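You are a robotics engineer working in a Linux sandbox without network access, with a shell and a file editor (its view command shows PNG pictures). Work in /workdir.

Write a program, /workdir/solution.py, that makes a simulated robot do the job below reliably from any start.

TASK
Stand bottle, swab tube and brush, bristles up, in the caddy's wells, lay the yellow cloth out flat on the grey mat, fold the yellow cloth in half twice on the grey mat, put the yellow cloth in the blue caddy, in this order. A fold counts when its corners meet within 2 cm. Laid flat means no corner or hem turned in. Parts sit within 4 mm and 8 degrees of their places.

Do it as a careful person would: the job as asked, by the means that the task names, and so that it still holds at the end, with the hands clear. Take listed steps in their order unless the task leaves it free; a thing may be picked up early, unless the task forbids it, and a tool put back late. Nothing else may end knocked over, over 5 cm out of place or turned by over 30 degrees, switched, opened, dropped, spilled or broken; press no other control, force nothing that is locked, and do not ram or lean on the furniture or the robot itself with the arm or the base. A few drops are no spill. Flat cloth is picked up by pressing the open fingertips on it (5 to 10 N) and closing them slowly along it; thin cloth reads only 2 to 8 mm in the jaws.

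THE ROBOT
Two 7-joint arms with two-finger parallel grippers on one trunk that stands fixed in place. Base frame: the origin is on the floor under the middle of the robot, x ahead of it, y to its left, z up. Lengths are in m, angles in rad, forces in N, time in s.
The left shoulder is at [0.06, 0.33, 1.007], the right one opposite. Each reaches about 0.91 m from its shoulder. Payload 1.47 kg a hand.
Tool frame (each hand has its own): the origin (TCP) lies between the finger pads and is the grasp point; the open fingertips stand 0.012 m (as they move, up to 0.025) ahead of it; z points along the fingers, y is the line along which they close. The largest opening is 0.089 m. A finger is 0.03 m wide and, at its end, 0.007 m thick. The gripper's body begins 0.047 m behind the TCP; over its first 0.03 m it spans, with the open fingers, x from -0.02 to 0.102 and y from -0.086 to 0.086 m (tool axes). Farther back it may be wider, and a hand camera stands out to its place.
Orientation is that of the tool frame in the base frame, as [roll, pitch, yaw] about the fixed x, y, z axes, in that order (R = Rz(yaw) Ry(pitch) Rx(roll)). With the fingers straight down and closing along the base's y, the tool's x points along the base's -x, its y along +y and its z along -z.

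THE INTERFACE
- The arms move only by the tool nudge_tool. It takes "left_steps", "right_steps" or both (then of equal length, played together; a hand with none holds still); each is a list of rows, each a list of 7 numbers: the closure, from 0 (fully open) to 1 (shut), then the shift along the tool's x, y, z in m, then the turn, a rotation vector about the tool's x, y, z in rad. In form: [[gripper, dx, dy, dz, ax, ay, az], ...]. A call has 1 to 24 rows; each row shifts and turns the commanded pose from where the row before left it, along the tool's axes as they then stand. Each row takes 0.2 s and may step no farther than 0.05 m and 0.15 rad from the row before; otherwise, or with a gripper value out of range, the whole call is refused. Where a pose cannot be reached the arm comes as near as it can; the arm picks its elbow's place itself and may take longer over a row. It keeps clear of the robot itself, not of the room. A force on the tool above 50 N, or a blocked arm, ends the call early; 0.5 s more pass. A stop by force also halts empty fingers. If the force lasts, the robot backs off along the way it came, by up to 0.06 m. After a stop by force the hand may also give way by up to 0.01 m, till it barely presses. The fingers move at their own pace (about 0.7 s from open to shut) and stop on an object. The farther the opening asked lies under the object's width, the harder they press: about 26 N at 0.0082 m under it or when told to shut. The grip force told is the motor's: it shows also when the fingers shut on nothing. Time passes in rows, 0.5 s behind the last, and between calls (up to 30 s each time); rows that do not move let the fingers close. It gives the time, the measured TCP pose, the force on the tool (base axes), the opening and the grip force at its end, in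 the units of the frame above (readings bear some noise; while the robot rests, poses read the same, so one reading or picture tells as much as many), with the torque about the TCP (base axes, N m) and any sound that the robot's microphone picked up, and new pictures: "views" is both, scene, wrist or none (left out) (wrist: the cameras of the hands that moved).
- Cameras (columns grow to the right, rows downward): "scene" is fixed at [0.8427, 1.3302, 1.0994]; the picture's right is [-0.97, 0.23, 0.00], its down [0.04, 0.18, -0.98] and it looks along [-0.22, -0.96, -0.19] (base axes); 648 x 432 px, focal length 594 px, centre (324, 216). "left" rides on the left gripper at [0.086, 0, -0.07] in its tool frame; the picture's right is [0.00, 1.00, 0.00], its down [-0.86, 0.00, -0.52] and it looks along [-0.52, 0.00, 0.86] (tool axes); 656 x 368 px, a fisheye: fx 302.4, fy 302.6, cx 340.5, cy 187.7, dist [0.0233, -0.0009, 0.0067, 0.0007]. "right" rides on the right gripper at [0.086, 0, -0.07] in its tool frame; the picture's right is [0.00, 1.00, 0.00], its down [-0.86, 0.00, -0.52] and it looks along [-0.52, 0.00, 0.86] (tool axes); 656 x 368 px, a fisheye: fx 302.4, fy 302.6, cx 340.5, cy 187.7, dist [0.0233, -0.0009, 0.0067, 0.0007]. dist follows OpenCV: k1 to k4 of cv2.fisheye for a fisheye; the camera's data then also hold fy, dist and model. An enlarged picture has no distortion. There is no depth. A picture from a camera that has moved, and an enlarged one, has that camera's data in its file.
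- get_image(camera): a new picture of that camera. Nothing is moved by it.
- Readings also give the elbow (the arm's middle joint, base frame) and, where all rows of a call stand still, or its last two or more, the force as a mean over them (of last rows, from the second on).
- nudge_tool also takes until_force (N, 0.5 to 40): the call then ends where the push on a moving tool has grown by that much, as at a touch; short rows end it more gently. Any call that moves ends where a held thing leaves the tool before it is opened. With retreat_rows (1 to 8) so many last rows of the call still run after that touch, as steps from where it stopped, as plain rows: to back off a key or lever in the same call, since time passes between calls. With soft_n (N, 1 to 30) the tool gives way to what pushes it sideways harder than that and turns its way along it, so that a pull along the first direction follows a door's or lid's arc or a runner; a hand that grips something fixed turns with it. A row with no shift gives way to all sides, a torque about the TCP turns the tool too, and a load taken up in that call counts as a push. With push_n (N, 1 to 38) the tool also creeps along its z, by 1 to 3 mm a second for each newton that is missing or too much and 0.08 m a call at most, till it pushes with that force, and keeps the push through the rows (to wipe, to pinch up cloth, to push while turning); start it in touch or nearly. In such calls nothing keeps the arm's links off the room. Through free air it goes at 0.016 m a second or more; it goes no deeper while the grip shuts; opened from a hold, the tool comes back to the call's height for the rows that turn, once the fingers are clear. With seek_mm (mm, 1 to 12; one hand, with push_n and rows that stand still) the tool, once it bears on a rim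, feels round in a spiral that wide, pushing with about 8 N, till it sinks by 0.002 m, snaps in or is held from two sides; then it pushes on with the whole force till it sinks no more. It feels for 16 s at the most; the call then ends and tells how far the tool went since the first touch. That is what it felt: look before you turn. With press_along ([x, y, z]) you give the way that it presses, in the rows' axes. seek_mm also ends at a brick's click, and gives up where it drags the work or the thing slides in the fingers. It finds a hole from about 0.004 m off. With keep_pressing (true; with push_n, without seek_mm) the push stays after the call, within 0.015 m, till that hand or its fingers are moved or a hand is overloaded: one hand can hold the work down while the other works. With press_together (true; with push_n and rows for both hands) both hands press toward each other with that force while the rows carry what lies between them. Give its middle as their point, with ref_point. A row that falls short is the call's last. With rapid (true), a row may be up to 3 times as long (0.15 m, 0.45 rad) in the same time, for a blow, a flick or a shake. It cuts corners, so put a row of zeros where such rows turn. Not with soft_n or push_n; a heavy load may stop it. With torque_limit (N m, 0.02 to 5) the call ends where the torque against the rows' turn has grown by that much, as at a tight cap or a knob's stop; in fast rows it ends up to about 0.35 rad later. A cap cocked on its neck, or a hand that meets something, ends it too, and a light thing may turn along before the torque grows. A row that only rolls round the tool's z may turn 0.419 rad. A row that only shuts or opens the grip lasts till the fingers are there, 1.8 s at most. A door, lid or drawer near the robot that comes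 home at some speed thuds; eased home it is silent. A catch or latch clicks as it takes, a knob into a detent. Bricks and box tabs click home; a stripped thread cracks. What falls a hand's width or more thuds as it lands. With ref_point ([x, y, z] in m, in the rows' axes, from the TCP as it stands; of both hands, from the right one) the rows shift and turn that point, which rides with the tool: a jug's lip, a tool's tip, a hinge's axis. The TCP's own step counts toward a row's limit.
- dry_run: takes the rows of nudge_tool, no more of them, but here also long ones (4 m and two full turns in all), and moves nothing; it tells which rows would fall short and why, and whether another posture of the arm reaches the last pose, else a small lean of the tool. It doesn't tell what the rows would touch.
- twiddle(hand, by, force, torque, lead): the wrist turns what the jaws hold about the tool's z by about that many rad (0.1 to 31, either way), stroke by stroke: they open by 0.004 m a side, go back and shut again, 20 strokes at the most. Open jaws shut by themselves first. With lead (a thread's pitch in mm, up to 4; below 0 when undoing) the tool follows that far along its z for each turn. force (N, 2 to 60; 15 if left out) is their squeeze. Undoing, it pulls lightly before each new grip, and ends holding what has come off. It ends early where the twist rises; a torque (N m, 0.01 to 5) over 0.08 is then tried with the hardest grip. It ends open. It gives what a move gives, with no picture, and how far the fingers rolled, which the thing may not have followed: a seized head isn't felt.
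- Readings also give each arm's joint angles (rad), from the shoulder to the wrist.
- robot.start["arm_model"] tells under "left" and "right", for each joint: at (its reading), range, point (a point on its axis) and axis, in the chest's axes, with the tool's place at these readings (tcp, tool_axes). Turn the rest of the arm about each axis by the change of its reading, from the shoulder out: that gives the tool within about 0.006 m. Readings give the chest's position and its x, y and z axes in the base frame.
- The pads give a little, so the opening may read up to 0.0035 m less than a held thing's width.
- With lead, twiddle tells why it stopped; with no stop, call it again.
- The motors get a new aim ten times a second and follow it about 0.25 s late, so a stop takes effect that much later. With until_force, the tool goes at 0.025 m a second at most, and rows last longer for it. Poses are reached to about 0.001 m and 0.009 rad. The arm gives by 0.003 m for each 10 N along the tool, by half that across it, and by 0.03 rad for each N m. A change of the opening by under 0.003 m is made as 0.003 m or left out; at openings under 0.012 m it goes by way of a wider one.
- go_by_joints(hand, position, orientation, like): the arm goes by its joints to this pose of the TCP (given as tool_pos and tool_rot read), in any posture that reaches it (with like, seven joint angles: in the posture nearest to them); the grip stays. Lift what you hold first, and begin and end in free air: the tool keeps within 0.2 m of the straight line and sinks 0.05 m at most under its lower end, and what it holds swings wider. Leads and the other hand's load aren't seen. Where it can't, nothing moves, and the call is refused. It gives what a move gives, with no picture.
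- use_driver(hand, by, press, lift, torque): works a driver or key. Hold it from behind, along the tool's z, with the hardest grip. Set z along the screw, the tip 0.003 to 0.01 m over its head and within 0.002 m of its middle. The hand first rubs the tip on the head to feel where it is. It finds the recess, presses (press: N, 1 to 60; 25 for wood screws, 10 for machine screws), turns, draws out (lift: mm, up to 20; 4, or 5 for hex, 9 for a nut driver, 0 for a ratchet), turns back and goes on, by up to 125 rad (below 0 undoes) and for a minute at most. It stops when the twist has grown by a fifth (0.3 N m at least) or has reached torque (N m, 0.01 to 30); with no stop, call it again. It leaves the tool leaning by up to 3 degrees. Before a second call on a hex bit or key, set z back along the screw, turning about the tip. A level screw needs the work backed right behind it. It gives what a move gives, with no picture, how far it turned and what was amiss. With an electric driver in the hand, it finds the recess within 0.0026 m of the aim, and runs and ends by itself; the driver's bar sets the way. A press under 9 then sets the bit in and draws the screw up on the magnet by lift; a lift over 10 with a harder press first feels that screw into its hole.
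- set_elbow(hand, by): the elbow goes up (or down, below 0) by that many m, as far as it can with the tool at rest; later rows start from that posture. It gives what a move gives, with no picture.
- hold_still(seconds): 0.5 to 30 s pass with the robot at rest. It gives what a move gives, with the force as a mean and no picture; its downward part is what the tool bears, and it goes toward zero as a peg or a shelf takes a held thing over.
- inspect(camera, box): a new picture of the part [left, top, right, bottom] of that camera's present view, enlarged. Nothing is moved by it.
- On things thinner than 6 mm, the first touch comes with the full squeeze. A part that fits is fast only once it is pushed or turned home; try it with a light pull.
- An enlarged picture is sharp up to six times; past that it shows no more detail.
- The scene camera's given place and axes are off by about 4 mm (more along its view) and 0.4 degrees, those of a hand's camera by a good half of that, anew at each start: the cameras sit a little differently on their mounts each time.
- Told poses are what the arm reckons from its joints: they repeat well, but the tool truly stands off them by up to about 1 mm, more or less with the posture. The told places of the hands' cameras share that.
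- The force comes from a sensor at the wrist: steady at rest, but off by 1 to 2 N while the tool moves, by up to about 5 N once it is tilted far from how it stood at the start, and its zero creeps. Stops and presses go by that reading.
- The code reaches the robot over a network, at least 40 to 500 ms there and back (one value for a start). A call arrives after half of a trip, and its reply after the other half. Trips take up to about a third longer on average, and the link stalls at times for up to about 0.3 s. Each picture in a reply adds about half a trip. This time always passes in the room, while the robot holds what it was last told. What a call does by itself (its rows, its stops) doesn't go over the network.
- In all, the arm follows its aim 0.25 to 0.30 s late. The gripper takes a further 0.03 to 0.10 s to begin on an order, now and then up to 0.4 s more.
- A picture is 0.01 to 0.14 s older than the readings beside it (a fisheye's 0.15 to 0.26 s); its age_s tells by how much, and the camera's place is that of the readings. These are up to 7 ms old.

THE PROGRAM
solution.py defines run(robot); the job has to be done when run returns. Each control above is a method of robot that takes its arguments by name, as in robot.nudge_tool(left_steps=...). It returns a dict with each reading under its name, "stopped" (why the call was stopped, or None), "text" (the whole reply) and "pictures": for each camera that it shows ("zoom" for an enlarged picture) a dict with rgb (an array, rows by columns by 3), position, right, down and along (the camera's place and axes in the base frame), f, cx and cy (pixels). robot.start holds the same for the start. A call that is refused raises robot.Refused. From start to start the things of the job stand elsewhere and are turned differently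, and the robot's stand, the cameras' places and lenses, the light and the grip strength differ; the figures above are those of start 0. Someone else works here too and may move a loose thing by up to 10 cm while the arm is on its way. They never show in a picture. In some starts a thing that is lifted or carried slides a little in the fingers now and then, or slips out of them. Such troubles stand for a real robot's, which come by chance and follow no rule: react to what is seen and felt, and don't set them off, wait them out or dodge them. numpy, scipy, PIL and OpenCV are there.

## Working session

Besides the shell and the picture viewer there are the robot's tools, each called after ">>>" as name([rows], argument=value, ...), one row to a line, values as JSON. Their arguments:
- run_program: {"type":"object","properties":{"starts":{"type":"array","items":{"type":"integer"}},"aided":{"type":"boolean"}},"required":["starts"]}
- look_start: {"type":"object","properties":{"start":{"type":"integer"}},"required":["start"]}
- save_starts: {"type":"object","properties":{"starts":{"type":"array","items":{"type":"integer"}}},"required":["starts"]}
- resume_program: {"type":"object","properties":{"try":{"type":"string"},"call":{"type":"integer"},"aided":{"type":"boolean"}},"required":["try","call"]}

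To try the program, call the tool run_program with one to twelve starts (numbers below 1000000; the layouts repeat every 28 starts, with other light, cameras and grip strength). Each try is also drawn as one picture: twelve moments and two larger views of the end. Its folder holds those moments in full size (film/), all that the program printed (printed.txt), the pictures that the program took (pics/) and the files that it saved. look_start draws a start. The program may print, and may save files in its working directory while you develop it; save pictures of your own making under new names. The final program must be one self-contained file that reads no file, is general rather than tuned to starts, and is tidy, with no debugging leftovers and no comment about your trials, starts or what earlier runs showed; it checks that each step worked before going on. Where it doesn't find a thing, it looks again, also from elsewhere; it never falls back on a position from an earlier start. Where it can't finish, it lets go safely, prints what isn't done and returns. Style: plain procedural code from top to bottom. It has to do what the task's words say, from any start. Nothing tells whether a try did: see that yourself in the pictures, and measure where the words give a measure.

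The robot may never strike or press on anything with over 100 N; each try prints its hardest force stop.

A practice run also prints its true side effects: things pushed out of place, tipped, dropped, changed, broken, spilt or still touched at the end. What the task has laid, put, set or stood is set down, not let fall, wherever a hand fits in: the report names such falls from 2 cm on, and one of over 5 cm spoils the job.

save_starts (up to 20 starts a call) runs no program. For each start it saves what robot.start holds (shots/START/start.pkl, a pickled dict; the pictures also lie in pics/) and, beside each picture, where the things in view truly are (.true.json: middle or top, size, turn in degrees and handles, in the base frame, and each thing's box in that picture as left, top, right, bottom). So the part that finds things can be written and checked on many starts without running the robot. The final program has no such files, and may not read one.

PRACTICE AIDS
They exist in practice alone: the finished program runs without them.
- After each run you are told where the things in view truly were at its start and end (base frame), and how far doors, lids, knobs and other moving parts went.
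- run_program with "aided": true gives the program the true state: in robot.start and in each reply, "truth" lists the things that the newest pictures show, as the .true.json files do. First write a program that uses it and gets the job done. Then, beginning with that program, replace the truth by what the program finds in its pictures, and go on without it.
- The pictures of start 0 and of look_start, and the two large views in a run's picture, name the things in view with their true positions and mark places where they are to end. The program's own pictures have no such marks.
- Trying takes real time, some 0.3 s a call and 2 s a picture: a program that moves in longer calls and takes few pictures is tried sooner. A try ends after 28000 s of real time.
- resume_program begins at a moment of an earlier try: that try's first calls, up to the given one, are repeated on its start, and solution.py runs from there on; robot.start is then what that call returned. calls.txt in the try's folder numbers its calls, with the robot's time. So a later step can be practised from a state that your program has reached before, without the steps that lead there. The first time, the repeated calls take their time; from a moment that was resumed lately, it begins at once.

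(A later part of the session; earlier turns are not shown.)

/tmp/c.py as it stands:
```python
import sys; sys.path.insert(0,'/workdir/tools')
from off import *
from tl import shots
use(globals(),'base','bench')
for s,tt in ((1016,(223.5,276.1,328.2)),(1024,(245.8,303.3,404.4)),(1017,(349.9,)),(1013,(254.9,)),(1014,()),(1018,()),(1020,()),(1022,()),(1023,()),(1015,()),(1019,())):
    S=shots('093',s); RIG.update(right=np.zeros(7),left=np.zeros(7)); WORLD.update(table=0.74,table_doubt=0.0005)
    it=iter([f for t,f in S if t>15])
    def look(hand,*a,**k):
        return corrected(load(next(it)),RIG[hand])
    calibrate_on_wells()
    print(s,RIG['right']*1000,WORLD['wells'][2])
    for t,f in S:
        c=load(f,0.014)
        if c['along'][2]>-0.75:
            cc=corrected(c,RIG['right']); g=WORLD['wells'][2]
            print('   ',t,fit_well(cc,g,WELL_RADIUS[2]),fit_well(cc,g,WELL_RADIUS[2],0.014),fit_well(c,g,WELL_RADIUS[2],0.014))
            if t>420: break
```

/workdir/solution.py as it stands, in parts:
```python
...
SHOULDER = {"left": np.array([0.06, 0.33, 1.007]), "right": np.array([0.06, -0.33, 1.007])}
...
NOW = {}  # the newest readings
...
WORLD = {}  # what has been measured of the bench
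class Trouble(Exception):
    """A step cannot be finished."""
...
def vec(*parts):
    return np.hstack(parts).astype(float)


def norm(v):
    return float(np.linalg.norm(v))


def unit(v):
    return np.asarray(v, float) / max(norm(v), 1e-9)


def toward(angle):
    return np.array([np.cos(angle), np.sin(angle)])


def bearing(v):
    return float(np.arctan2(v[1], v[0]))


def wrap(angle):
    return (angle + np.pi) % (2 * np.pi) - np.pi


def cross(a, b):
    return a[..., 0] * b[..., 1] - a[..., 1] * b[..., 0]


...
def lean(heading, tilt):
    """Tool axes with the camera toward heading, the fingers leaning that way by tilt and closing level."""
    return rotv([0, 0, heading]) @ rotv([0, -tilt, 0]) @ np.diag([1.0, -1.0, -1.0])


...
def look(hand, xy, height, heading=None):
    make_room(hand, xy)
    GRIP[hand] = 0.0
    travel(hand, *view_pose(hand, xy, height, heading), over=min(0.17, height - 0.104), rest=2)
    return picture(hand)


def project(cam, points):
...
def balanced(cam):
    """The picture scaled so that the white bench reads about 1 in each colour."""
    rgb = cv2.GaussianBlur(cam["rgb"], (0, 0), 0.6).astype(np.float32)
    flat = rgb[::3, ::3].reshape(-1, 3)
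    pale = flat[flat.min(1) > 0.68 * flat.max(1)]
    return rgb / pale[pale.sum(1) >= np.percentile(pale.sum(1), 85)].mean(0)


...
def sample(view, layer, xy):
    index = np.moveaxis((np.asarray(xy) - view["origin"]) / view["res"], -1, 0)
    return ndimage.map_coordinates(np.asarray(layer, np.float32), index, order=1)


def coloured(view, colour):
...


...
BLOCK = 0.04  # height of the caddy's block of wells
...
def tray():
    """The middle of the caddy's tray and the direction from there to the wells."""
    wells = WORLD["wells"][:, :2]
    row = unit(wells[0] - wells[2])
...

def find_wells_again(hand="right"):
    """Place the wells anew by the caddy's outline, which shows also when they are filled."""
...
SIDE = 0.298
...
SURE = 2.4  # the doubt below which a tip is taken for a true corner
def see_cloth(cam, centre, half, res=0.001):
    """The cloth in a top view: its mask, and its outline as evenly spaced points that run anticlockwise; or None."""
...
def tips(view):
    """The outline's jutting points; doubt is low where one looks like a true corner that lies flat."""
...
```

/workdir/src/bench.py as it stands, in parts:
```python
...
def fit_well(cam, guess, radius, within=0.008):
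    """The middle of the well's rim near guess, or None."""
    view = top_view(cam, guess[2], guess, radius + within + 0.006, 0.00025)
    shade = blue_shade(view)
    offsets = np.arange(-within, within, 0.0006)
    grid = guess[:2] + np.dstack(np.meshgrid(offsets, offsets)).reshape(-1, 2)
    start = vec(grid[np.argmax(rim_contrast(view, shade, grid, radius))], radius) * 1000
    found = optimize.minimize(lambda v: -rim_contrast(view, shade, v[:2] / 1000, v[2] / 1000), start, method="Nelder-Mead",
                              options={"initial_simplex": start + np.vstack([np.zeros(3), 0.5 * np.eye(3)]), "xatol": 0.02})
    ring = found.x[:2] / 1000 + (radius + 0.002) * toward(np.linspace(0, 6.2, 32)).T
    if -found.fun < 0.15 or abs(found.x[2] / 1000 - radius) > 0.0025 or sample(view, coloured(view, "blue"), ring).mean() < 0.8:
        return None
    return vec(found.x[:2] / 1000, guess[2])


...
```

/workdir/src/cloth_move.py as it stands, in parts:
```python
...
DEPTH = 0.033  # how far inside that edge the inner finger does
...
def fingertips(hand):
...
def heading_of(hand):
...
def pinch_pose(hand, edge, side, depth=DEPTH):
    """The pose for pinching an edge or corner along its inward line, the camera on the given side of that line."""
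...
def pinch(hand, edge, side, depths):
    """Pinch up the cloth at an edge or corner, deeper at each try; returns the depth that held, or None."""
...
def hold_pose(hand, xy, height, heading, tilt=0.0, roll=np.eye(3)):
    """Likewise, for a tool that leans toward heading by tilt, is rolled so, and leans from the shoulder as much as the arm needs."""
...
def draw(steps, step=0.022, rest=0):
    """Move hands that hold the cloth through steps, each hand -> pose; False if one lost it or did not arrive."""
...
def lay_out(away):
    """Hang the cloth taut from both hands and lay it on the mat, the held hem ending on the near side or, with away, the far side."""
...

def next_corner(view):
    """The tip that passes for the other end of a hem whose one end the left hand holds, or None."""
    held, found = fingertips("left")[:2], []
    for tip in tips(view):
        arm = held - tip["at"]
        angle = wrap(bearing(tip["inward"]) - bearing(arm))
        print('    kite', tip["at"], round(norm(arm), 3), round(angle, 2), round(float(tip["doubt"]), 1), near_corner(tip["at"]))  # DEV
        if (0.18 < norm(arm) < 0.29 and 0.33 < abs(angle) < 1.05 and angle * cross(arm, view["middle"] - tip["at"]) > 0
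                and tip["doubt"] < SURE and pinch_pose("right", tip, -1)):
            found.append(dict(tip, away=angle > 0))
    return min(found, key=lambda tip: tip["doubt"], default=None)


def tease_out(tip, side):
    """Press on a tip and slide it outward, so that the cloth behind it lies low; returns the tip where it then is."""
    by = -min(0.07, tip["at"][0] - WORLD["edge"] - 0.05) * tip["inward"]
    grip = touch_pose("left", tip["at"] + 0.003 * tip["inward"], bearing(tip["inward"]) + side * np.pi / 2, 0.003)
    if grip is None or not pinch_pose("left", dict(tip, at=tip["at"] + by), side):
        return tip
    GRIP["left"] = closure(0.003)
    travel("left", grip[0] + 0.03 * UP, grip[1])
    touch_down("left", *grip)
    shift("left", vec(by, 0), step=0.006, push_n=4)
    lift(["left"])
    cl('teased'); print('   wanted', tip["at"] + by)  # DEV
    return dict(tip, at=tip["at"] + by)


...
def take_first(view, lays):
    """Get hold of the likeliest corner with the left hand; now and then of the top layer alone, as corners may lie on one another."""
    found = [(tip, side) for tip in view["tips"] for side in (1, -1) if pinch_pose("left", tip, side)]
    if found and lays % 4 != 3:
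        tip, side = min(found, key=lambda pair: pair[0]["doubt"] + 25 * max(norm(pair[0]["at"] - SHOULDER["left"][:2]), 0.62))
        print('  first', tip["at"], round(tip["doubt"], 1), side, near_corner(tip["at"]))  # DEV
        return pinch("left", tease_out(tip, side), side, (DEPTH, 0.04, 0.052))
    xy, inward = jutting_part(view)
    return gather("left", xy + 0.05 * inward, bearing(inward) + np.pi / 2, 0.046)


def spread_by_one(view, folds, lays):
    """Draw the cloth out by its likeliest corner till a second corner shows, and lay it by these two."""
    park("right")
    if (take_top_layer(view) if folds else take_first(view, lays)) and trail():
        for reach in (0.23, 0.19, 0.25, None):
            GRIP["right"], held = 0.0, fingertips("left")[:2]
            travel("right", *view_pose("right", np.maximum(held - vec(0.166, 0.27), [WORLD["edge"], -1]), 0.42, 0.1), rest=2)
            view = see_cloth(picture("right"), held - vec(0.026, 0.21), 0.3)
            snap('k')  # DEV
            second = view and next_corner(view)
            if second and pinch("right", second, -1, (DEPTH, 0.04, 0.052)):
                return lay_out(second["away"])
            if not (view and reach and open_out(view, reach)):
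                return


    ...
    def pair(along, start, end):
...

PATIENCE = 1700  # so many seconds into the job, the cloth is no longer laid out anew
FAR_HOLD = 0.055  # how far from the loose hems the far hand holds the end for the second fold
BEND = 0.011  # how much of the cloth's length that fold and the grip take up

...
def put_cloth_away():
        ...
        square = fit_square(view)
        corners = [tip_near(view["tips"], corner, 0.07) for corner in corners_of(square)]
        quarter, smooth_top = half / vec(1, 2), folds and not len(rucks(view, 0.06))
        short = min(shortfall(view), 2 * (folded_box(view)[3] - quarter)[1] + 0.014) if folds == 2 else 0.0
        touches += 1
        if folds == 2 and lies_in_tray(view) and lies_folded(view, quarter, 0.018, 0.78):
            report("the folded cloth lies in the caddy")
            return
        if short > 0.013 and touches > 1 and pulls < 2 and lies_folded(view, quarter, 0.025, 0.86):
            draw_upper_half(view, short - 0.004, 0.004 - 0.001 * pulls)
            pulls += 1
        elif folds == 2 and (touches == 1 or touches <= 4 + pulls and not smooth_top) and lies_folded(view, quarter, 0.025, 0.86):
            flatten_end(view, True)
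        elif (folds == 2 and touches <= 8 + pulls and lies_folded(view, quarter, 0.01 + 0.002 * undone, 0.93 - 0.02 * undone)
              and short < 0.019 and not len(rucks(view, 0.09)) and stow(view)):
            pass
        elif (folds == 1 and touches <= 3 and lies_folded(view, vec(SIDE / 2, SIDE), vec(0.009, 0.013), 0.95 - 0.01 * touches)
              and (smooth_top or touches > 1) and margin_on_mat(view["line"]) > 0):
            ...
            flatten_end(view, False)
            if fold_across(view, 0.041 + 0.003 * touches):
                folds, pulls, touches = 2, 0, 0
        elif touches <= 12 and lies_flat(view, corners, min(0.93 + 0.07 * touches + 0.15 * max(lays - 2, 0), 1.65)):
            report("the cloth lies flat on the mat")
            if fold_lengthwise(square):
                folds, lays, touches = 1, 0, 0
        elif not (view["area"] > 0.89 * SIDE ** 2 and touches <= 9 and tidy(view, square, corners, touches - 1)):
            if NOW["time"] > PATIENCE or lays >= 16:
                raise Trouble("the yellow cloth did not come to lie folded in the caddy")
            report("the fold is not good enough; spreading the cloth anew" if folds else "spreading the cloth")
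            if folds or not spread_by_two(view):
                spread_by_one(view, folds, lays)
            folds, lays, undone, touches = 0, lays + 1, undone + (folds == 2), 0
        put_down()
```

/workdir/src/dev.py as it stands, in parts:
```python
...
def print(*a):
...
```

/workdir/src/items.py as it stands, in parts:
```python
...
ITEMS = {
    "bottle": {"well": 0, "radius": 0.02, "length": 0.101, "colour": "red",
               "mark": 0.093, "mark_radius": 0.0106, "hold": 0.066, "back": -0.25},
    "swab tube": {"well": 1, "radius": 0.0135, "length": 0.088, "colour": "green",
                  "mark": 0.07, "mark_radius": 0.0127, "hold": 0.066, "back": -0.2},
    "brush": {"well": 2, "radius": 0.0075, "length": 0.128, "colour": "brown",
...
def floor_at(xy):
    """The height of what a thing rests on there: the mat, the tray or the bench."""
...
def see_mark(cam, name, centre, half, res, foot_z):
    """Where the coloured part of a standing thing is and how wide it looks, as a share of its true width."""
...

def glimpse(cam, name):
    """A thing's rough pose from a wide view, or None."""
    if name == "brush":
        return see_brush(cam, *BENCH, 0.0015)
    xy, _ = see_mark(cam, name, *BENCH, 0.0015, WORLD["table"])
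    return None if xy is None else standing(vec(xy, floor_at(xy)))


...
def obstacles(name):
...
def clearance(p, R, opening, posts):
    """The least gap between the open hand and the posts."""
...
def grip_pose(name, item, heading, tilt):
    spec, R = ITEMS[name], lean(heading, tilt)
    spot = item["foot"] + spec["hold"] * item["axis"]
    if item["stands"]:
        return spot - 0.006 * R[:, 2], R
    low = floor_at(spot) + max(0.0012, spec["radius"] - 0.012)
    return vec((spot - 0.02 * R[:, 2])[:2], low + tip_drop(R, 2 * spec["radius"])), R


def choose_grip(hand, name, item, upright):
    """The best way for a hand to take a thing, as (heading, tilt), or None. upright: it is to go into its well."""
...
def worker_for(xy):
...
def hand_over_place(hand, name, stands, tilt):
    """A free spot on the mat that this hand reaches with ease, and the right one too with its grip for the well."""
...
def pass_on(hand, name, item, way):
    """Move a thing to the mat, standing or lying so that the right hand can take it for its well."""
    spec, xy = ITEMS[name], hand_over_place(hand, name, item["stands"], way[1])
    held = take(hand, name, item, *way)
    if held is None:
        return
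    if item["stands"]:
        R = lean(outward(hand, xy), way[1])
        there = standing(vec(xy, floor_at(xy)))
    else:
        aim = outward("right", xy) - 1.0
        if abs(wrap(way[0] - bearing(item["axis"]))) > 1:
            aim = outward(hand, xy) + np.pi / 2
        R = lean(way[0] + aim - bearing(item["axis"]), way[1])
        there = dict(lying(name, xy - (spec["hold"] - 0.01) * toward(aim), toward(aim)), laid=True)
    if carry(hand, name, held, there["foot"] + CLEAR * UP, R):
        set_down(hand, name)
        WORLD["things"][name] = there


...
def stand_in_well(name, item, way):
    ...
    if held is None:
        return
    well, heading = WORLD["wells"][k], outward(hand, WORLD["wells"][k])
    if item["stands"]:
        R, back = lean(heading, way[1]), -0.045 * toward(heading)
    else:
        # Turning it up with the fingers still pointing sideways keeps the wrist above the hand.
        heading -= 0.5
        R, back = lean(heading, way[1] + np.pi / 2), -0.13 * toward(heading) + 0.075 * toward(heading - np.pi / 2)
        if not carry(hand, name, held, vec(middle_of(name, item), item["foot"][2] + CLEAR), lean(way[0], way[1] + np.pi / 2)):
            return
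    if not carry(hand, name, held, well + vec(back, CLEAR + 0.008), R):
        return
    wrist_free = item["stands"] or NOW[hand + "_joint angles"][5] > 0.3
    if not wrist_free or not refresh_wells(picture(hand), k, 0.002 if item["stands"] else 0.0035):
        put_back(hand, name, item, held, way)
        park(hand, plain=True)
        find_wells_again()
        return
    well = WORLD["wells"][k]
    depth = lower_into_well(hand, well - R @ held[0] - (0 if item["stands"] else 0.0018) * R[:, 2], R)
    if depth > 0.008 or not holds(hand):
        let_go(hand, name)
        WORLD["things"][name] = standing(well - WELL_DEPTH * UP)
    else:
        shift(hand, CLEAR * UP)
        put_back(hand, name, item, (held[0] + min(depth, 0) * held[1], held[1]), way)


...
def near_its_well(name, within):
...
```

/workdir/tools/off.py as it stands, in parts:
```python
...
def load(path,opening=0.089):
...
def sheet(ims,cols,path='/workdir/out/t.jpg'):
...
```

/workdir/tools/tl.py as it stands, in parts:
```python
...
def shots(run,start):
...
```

```bash
cd /workdir && cp src/items.py src/old_items14.py && cp src/bench.py src/old_bench14.py && cp src/cloth_move.py src/old_cloth_move15.py && cp solution.py final_v2.py && python3 - <<'E'
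def edit(p,pairs):
    s=open(p).read()
    for a,b in pairs:
        assert s.count(a)==1,(a,s.count(a))
        s=s.replace(a,b)
    open(p,'w').write(s)
s=open('src/cloth_move.py').read()
old=s[s.index('def next_corner(view):'):s.index('def tease_out(')]
edit('src/cloth_move.py',[
(old,'''def next_corner(view, opened_out):
    """The near end of a hem whose other end the left hand holds, or None; on an opened cloth a blunt one will do."""
    held, found = fingertips("left")[:2], []
    for tip in tips(view):
        arm = held - tip["at"]
        aslant = 0.33 < wrap(bearing(arm) - bearing(tip["inward"])) < 1.05 and cross(arm, view["middle"] - tip["at"]) < 0
        if aslant and 0.18 < norm(arm) < 0.29 and tip["doubt"] < (6.5 if opened_out and norm(arm) > 0.22 else SURE):
            found.append(tip)
    tip = min(found, key=lambda tip: tip["doubt"], default=None)
    if tip is None or tip["doubt"] < SURE:
        return tip
    inward = toward(bearing(held - tip["at"]) - 0.7)
    near = view["line"][np.linalg.norm(view["line"] - tip["at"], axis=1) < 0.03]
    return {"at": near[near @ inward < (near @ inward).min() + 0.003].mean(0), "inward": inward}


def clear_of_edge(corner):
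    """Draw the cloth along by the left hand if this corner lies too near the bench's edge to be pinched; returns it as it then lies."""
    if corner["at"][0] > WORLD["edge"] + 0.012:
        return corner
    held = fingertips("left")[:2]
    by = 0.035 * unit(held - corner["at"])
    draw([{"left": hold_pose("left", held + by, 0.015, heading_of("left"))}], 0.012)
    return dict(corner, at=corner["at"] + 0.8 * by)


'''),
('''            second = view and next_corner(view)
            if second and pinch("right", second, -1, (DEPTH, 0.04, 0.052)):
                return lay_out(second["away"])''','''            second = view and next_corner(view, reach != 0.23)
            if second and pinch("right", clear_of_edge(second), -1, (DEPTH, 0.04, 0.052)):
                return lay_out(False)'''),
('''    """Get hold of the likeliest corner with the left hand; now and then of the top layer alone, as corners may lie on one another."""
    found = [(tip, side) for tip in view["tips"] for side in (1, -1) if pinch_pose("left", tip, side)]
    if found and lays % 4 != 3:
        tip, side = min(found, key=lambda pair: pair[0]["doubt"] + 25 * max(norm(pair[0]["at"] - SHOULDER["left"][:2]), 0.62))
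''','''    """Get hold of the likeliest corner with the left hand; now and then of the top layer alone, as corners may lie on one another."""
    laid = view["area"] > 0.72 * SIDE ** 2  # its right side then hung from the surer corner

    def cost(tip):
        return tip["doubt"] + 25 * max(norm(tip["at"] - SHOULDER["left"][:2]), 0.62) + 25 * laid * tip["at"][1]

    found = [(tip, side) for tip in view["tips"] for side in (1, -1) if pinch_pose("left", tip, side)]
    if found and (laid or lays % 4 != 3):
        tip, side = min(found, key=lambda pair: cost(pair[0]))
'''),
('BEND = 0.011 ','BEND = 0.009 '),
('if short > 0.013 and','if short > 0.011 and'),
('PATIENCE = 1700  # so many seconds into the job, the cloth is no longer laid out anew','PATIENCE = 1100  # so many seconds into the job, the cloth is given up'),
('''            if NOW["time"] > PATIENCE or lays >= 16:
                raise Trouble("the yellow cloth did not come to lie folded in the caddy")
''',''),
('''            return
        if short >''','''            return
        if NOW["time"] > PATIENCE:
            raise Trouble("the yellow cloth did not come to lie folded in the caddy")
        if short >'''),
])
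edit('src/bench.py',[
('''    if -found.fun < 0.15 or abs(found.x[2] / 1000 - radius) > 0.0025 or sample(view, coloured(view, "blue"), ring).mean() < 0.8:
''','''    seen, blue = (sample(view, layer, ring).mean() for layer in (view["seen"], coloured(view, "blue")))
    if -found.fun < 0.15 or abs(found.x[2] / 1000 - radius) > 0.0025 or blue < 0.8 * max(seen, 0.6):
'''),])
edit('src/items.py',[('0.075 * toward(heading - np.pi / 2)','0.087 * toward(heading - np.pi / 2)')])
E
python3 /tmp/c.py 2>&1 | grep -v calib | grep -A7 -E "^1016|^1024" | cut -c1-120 | head -14
cat > /tmp/g.py <<'E'
import sys; sys.path.insert(0,'/workdir/tools')
from off import *
from tl import shots
for s in (1013,1019):
    S=shots('093',s); t0=os.path.getmtime('/workdir/runs/093_start1019/solution.py')
    print(s,[(round(t),round(os.path.getmtime(f)-t0)) for t,f in S[::len(S)//8]])
ims=[]
for t,f in shots('093',1021):
    if 90<t<126:
        c=load(f); print(t,f[-13:],c['position'],c['along']); ims.append(c['rgb'])
sheet(ims[:9],3)
E
python3 /tmp/g.py; ls -l --time-style=full-iso runs/093_start10*/printed.txt | awk '{print $7,$9}'
```

```text
1016 [-0.5777  3.3246 -0.3563  0.4169 -6.8652  0.5937 10.7816] [ 0.7837 -0.258   0.78  ]
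    223.5 [ 0.782  -0.2603  0.78  ] [ 0.782  -0.2603  0.78  ] [ 0.7862 -0.2572  0.78  ]
    276.1 [ 0.7822 -0.2595  0.78  ] [ 0.7822 -0.2595  0.78  ] [ 0.786  -0.2567  0.78  ]
    328.2 [ 0.7814 -0.2591  0.78  ] [ 0.7814 -0.2591  0.78  ] [ 0.7859 -0.2563  0.78  ]
    382.3 [ 0.782  -0.2595  0.78  ] [ 0.782  -0.2595  0.78  ] [ 0.7863 -0.2563  0.78  ]
    464.3 [ 0.7819 -0.2597  0.78  ] [ 0.7819 -0.2597  0.78  ] [ 0.7859 -0.257   0.78  ]
 [ 0.7833 -0.1981  0.78  ]
 [ 0.7839 -0.2584  0.78  ]] 1.2270884781041786 12
1024 [-1.382   3.6735 -1.8633  1.8297  2.0092 -9.1772  1.339 ] [ 0.7839 -0.2584  0.78  ]
    245.8 [ 0.782  -0.2576  0.78  ] [ 0.782  -0.2576  0.78  ] [ 0.7873 -0.2535  0.78  ]
    303.3 [ 0.782  -0.2572  0.78  ] [ 0.782  -0.2572  0.78  ] [ 0.7871 -0.253   0.78  ]
    404.4 [ 0.7822 -0.2569  0.78  ] [ 0.7822 -0.2569  0.78  ] [ 0.7874 -0.2534  0.78  ]
    463.9 [ 0.783  -0.2572  0.78  ] [ 0.783  -0.2572  0.78  ] [ 0.7874 -0.2534  0.78  ]
 [ 0.7837 -0.1981  0.78  ]
1013 [(11, -1798270060), (36, -1798270060), (104, -1798270060), (169, -1798270060), (234, -1798270060), (321, -1798270060), (481, -1798270060), (651, -1798270060), (687, -1798270060)]
1019 [(11, -1798270060), (99, -1798270060), (258, -1798270060), (457, -1798270060), (728, -1798270060), (976, -1798270060), (1194, -1798270060), (1418, -1798270060), (1666, -1798270060)]
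92.7 065_right.png [ 0.7282 -0.1161  1.0102] [ 0.0001 -0.0095 -1.    ]
96.8 068_right.png [ 0.7587 -0.2173  0.908 ] [-0.1431  0.4954 -0.8568]
104.5 073_right.png [ 0.7299 -0.1212  1.0112] [ 0.0041  0.0016 -1.    ]
105.9 075_right.png [ 0.7374 -0.1503  1.0116] [ 0.0039  0.0031 -1.    ]
108.0 077_right.png [ 0.6689 -0.2425  1.1112] [-0.0047 -0.0063 -1.    ]
110.5 080_right.png [ 0.8031 -0.1633  0.9774] [-0.2827  0.04   -0.9584]
112.7 082_right.png [ 0.7398 -0.1545  1.0116] [-0.0005  0.     -1.    ]
114.7 084_right.png [ 0.6702 -0.2432  1.1102] [-0.0018 -0.0045 -1.    ]
117.0 087_right.png [ 0.7742 -0.152   0.9925] [ 0.0015  0.0001 -1.    ]
123.0 091_right.png [ 0.7403 -0.1535  1.0123] [ 0.0028 -0.0063 -1.    ]
125.1 094_right.png [ 0.6706 -0.2434  1.1101] [-0.0006  0.0013 -1.    ]
07:45:52.735302557 runs/093_start1013/printed.txt
07:51:28.621275291 runs/093_start1014/printed.txt
08:28:35.268358922 runs/093_start1015/printed.txt
07:40:13.432153138 runs/093_start1016/printed.txt
07:46:26.743386931 runs/093_start1017/printed.txt
07:45:22.220250071 runs/093_start1018/printed.txt
08:41:43.664839576 runs/093_start1019/printed.txt
07:45:27.224480580 runs/093_start1020/printed.txt
07:30:51.614621231 runs/093_start1021/printed.txt
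07:44:01.726654556 runs/093_start1022/printed.txt
07:46:24.304140036 runs/093_start1023/printed.txt
07:39:55.256230488 runs/093_start1024/printed.txt
```

View /workdir/out/t.jpg

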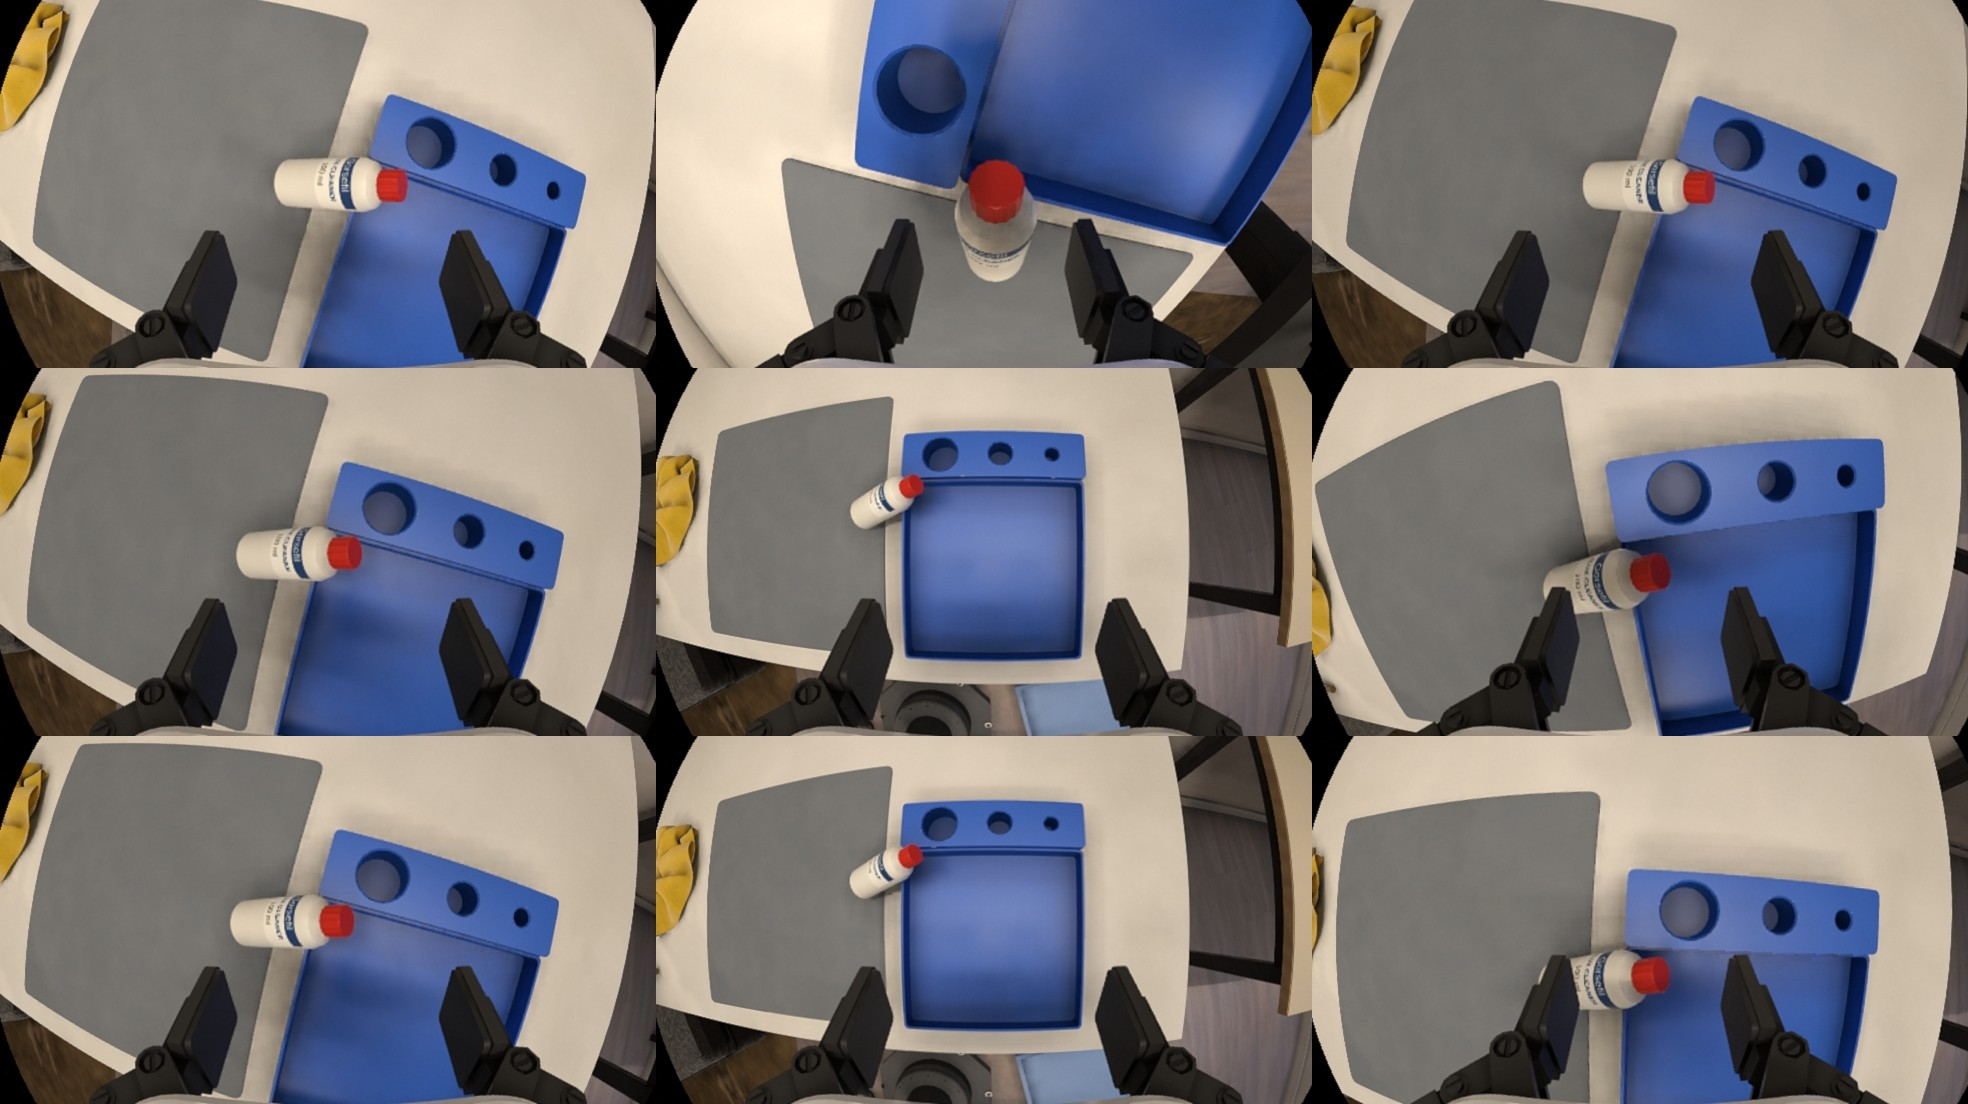

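```bash
cd /workdir && python3 - <<'E'
def edit(p,pairs):
    s=open(p).read()
    for a,b in pairs:
        assert s.count(a)==1,(a,s.count(a))
        s=s.replace(a,b)
    open(p,'w').write(s)
edit('src/items.py',[
('''def glimpse(cam, name):''','''def see_leaning(cams, name, mark):
    """A bottle or tube that leans on something, or None: two views give its coloured part's height, the outline its direction."""
    spec = ITEMS[name]
    spots = [see_mark(cam, name, mark, 0.08, 0.0005, mark[2] - spec["mark"])[0] for cam in cams]
    if any(at is None for at in spots):
        return None
    (a, u), (b, v) = ((cam["position"], vec(at, mark[2]) - cam["position"]) for cam, at in zip(cams, spots))
    mark = a + u * np.linalg.lstsq(np.column_stack([u, -v]), b - a, rcond=None)[0][0]
    rise = (mark[2] - WORLD["table"] - 0.002) / np.hypot(spec["mark"], spec["radius"])
    slope = np.arcsin(np.clip(rise, 0, 1)) - np.arctan2(spec["radius"], spec["mark"])
    if not 0.2 < slope < 0.85:
        return None
    axes = [vec(np.cos(slope) * toward(angle), np.sin(slope)) for angle in np.linspace(0, 2 * np.pi, 180, endpoint=False)]
    scores = np.zeros(len(axes))
    for cam in cams:
        shade = np.log(balanced(cam).mean(2) + 0.03)
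        for (i, axis), k in product(enumerate(axes), (-1, 1)):
            line = mark - np.outer(np.linspace(0.025, spec["mark"] - 0.008, 20), axis)
            side = k * unit(np.cross(axis, mark - cam["position"]))
            edges = [project(cam, line + (spec["radius"] + gap) * side).T[::-1] for gap in (0.002, -0.002)]
            outer, inner = (ndimage.map_coordinates(shade, edge, order=1) for edge in edges)
            scores[i] += np.sqrt(np.median(np.abs(outer - inner)))
    axis = axes[np.argmax(ndimage.gaussian_filter1d(scores, 1.5, mode="wrap"))]
    return {"foot": mark - spec["mark"] * axis, "axis": axis, "stands": False, "laid": False}


def glimpse(cam, name):'''),
('''    low = floor_at(spot) + max(0.0012, spec["radius"] - 0.012)
''','''    low = floor_at(spot) + max(0.0012, spec["radius"] - 0.012)
    if item["axis"][2] > 0:
        low = max(spot[2] - 0.012, WORLD["table"] + BLOCK + 0.003)
'''),
('''        R = lean(way[0] + aim - bearing(item["axis"]), way[1])
''','''        level = way[1] - np.arcsin(item["axis"][2]) * np.cos(way[0] - bearing(item["axis"]))
        R = lean(way[0] + aim - bearing(item["axis"]), max(level, -0.25))
'''),
('''            find_wells_again()
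        hand = worker_for(''','''            find_wells_again()
        mark = item["foot"] + ITEMS[name]["mark"] * item["axis"]
        if name != "brush" and np.abs(mark[:2] - tray()[0]).max() < 0.155 and not near_its_well(name, 0.008):
            cams = [look("right", mark[:2] + vec(0, y), 0.27) for y in (-0.05, 0.05)]
            item = WORLD["things"][name] = see_leaning(cams, name, mark) or item
        hand = worker_for('''),
])
E
python3 tools/final.py; cat > /tmp/h.py <<'E'
import sys,time; sys.path.insert(0,'/workdir/tools')
from off import *
from tl import shots
exec(open('/workdir/solution.py').read())
np.set_printoptions(precision=3,suppress=True,linewidth=200)
WORLD.update(table=0.74,edge=0.495,mat=vec(0.71,0.08,0),things={},heap=np.zeros((0,4)),wells=np.array([[0.783,-0.178,0.78],[0.783,-0.248,0.78],[0.783,-0.308,0.78]]))
L=lambda n: load(f'/workdir/runs/093_start1021/pics/{n}_right.png')
for pair in (('073','077'),('073','080'),('073','082')):
    t=time.time(); it=see_leaning([L(n) for n in pair],'bottle',vec(0.745,-0.157,0.837)); print(it, it and it['foot']+0.05*it['axis'], time.time()-t)
it=see_leaning([L('073'),L('077')],'bottle',vec(0.745,-0.157,0.837))
print(choose_grip('right','bottle',it,True)); w=choose_grip('right','bottle',it,False); print(w); p,R=grip_pose('bottle',it,*w); print(p,clearance(p,R,0.064,obstacles('bottle')), hand_over_place('right','bottle',False,w[1]))
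held=((it["foot"] - p) @ R * [1, 0, 1], unit(it["axis"] @ R * [1, 0, 1])); print(held, lean(0,w[1]-np.arcsin(it['axis'][2]))@held[1])
# corners
for s,ts in ((1019,(328,452,538,645,764,942,1060)),(1015,(426,466,1221,1337,1373,1498,1571))):
  for t,f in shots('093',s):
    if not any(abs(t-x)<1.01 for x in ts): continue
    cam=load(f); held=cam['position'][:2]+(0.166,0.27); fingertips=lambda h: vec(held,0.75)
    v=see_cloth(cam,held-vec(0.026,0.21),0.3); c=next_corner(v,True)
    print(s,t,c and (c['at'],c['inward'],c.get('doubt'),bool(pinch_pose('right',c,-1))))
E
python3 /tmp/h.py; grep -nE "truth|pickle|DEV|snap\(|show\(|\bcl\(" solution.py; grep -n "lay_out\|lays" solution.py
```

```text
undefined set()
unused {'_'}
1908 lines; longest 140
{'foot': array([ 0.718, -0.07 ,  0.76 ]), 'axis': array([ 0.25 , -0.873,  0.418]), 'stands': False, 'laid': False} [ 0.73  -0.114  0.781] 0.15755295753479004
{'foot': array([ 0.721, -0.07 ,  0.76 ]), 'axis': array([ 0.217, -0.869,  0.445]), 'stands': False, 'laid': False} [ 0.731 -0.114  0.782] 0.15168166160583496
{'foot': array([ 0.718, -0.071,  0.76 ]), 'axis': array([ 0.246, -0.859,  0.448]), 'stands': False, 'laid': False} [ 0.73  -0.114  0.782] 0.15095162391662598
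None
(-1.2915436464758037, 0)
[ 0.734 -0.128  0.807] 0.0029043478260869504 [ 0.63 -0.02]
(array([-0.06 , -0.   ,  0.047]), array([ 0.908,  0.   , -0.418])) [ 1.  0. -0.]
1019 327.5 (array([0.599, 0.061]), array([0.98 , 0.197]), None, True)
1019 451.7 (array([0.632, 0.043]), array([0.955, 0.296]), np.float64(1.24665242288419), True)
1019 538.4 None
1019 645.3 (array([0.608, 0.071]), array([0.982, 0.191]), np.float64(1.9030202824964788), True)
1019 763.5 (array([0.582, 0.064]), array([0.997, 0.074]), None, True)
1019 941.5 (array([0.568, 0.076]), array([0.998, 0.06 ]), None, True)
1019 1059.9 (array([0.577, 0.05 ]), array([0.992, 0.125]), None, True)
1015 426.0 (array([0.506, 0.104]), array([ 0.987, -0.16 ]), np.float64(0.6146403913562034), True)
1015 465.8 (array([0.512, 0.088]), array([ 0.989, -0.148]), np.float64(0.5424432218747084), True)
1015 1220.9 (array([0.533, 0.163]), array([ 0.951, -0.311]), np.float64(1.1636317915404388), True)
1015 1337.0 None
1015 1373.1 (array([0.555, 0.066]), array([ 0.998, -0.065]), None, True)
1015 1498.3 (array([0.553, 0.094]), array([ 0.995, -0.095]), None, True)
1015 1570.8 (array([0.56 , 0.077]), array([0.997, 0.075]), None, True)
1430:def lay_out(away):
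1526:def take_first(view, lays):
1534:    if found and (laid or lays % 4 != 3):
1541:def spread_by_one(view, folds, lays):
1544:    if (take_top_layer(view) if folds else take_first(view, lays)) and trail():
1551:                return lay_out(False)
1576:            lay_out(away)
1834:    folds, lays, undone, pulls, touches = 0, 0, 0, 0, 0  # touches counts what has been tried since the last lay or fold
1862:        elif touches <= 12 and lies_flat(view, corners, min(0.93 + 0.07 * touches + 0.15 * max(lays - 2, 0), 1.65)):
1865:                folds, lays, touches = 1, 0, 0
1869:                spread_by_one(view, folds, lays)
1870:            folds, lays, undone, touches = 0, lays + 1, undone + (folds == 2), 0
```

```bash
cd /workdir && for d in runs/091_start* runs/093_start*; do echo "$d $(date -u -r $d/solution.py +%T) $(date -u -r $d/printed.txt +%T) $(tail -1 $d/calls.txt | cut -d' ' -f2)"; done
```

```text
runs/091_start1001 05:38:01 06:37:58 1418.1
runs/091_start1002 05:38:02 06:44:27 1292.6
runs/091_start1003 05:38:03 06:49:39 1439.7
runs/091_start1004 05:37:16 06:04:27 603.5
runs/091_start1005 05:37:17 06:03:12 658.6
runs/091_start1006 05:38:02 06:07:02 753.7
runs/091_start1007 05:38:01 06:08:14 739.5
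runs/091_start1008 05:37:15 06:04:36 617.9
runs/091_start1009 05:38:02 06:35:49 1215.8
runs/091_start1010 05:37:17 06:07:12 665.0
runs/091_start1011 05:37:17 06:46:10 1397.3
runs/091_start1012 05:37:17 06:09:48 897.8
runs/093_start1013 07:28:01 07:45:52 695.1
runs/093_start1014 07:28:00 07:51:28 880.6
runs/093_start1015 07:28:02 08:28:35 1706.3
runs/093_start1016 07:27:41 07:40:13 742.8
runs/093_start1017 07:28:02 07:46:26 760.3
runs/093_start1018 07:27:41 07:45:22 681.4
runs/093_start1019 07:27:39 08:41:43 1780.2
runs/093_start1020 07:27:42 07:45:27 697.2
runs/093_start1021 07:27:41 07:30:51 198.8
runs/093_start1022 07:28:02 07:44:01 660.3
runs/093_start1023 07:28:02 07:46:24 667.6
runs/093_start1024 07:27:41 07:39:55 771.8
```

```bash
cd /workdir && sed -i 's/^PATIENCE = 1100 /PATIENCE = 1000 /' src/cloth_move.py && python3 tools/final.py && python3 -m py_compile solution.py && cp solution.py final_v3.py && grep -n "PATIENCE" solution.py
```

```text
undefined set()
unused {'_'}
1908 lines; longest 140
1665:PATIENCE = 1000  # so many seconds into the job, the cloth is given up
1845:        if NOW["time"] > PATIENCE:
```

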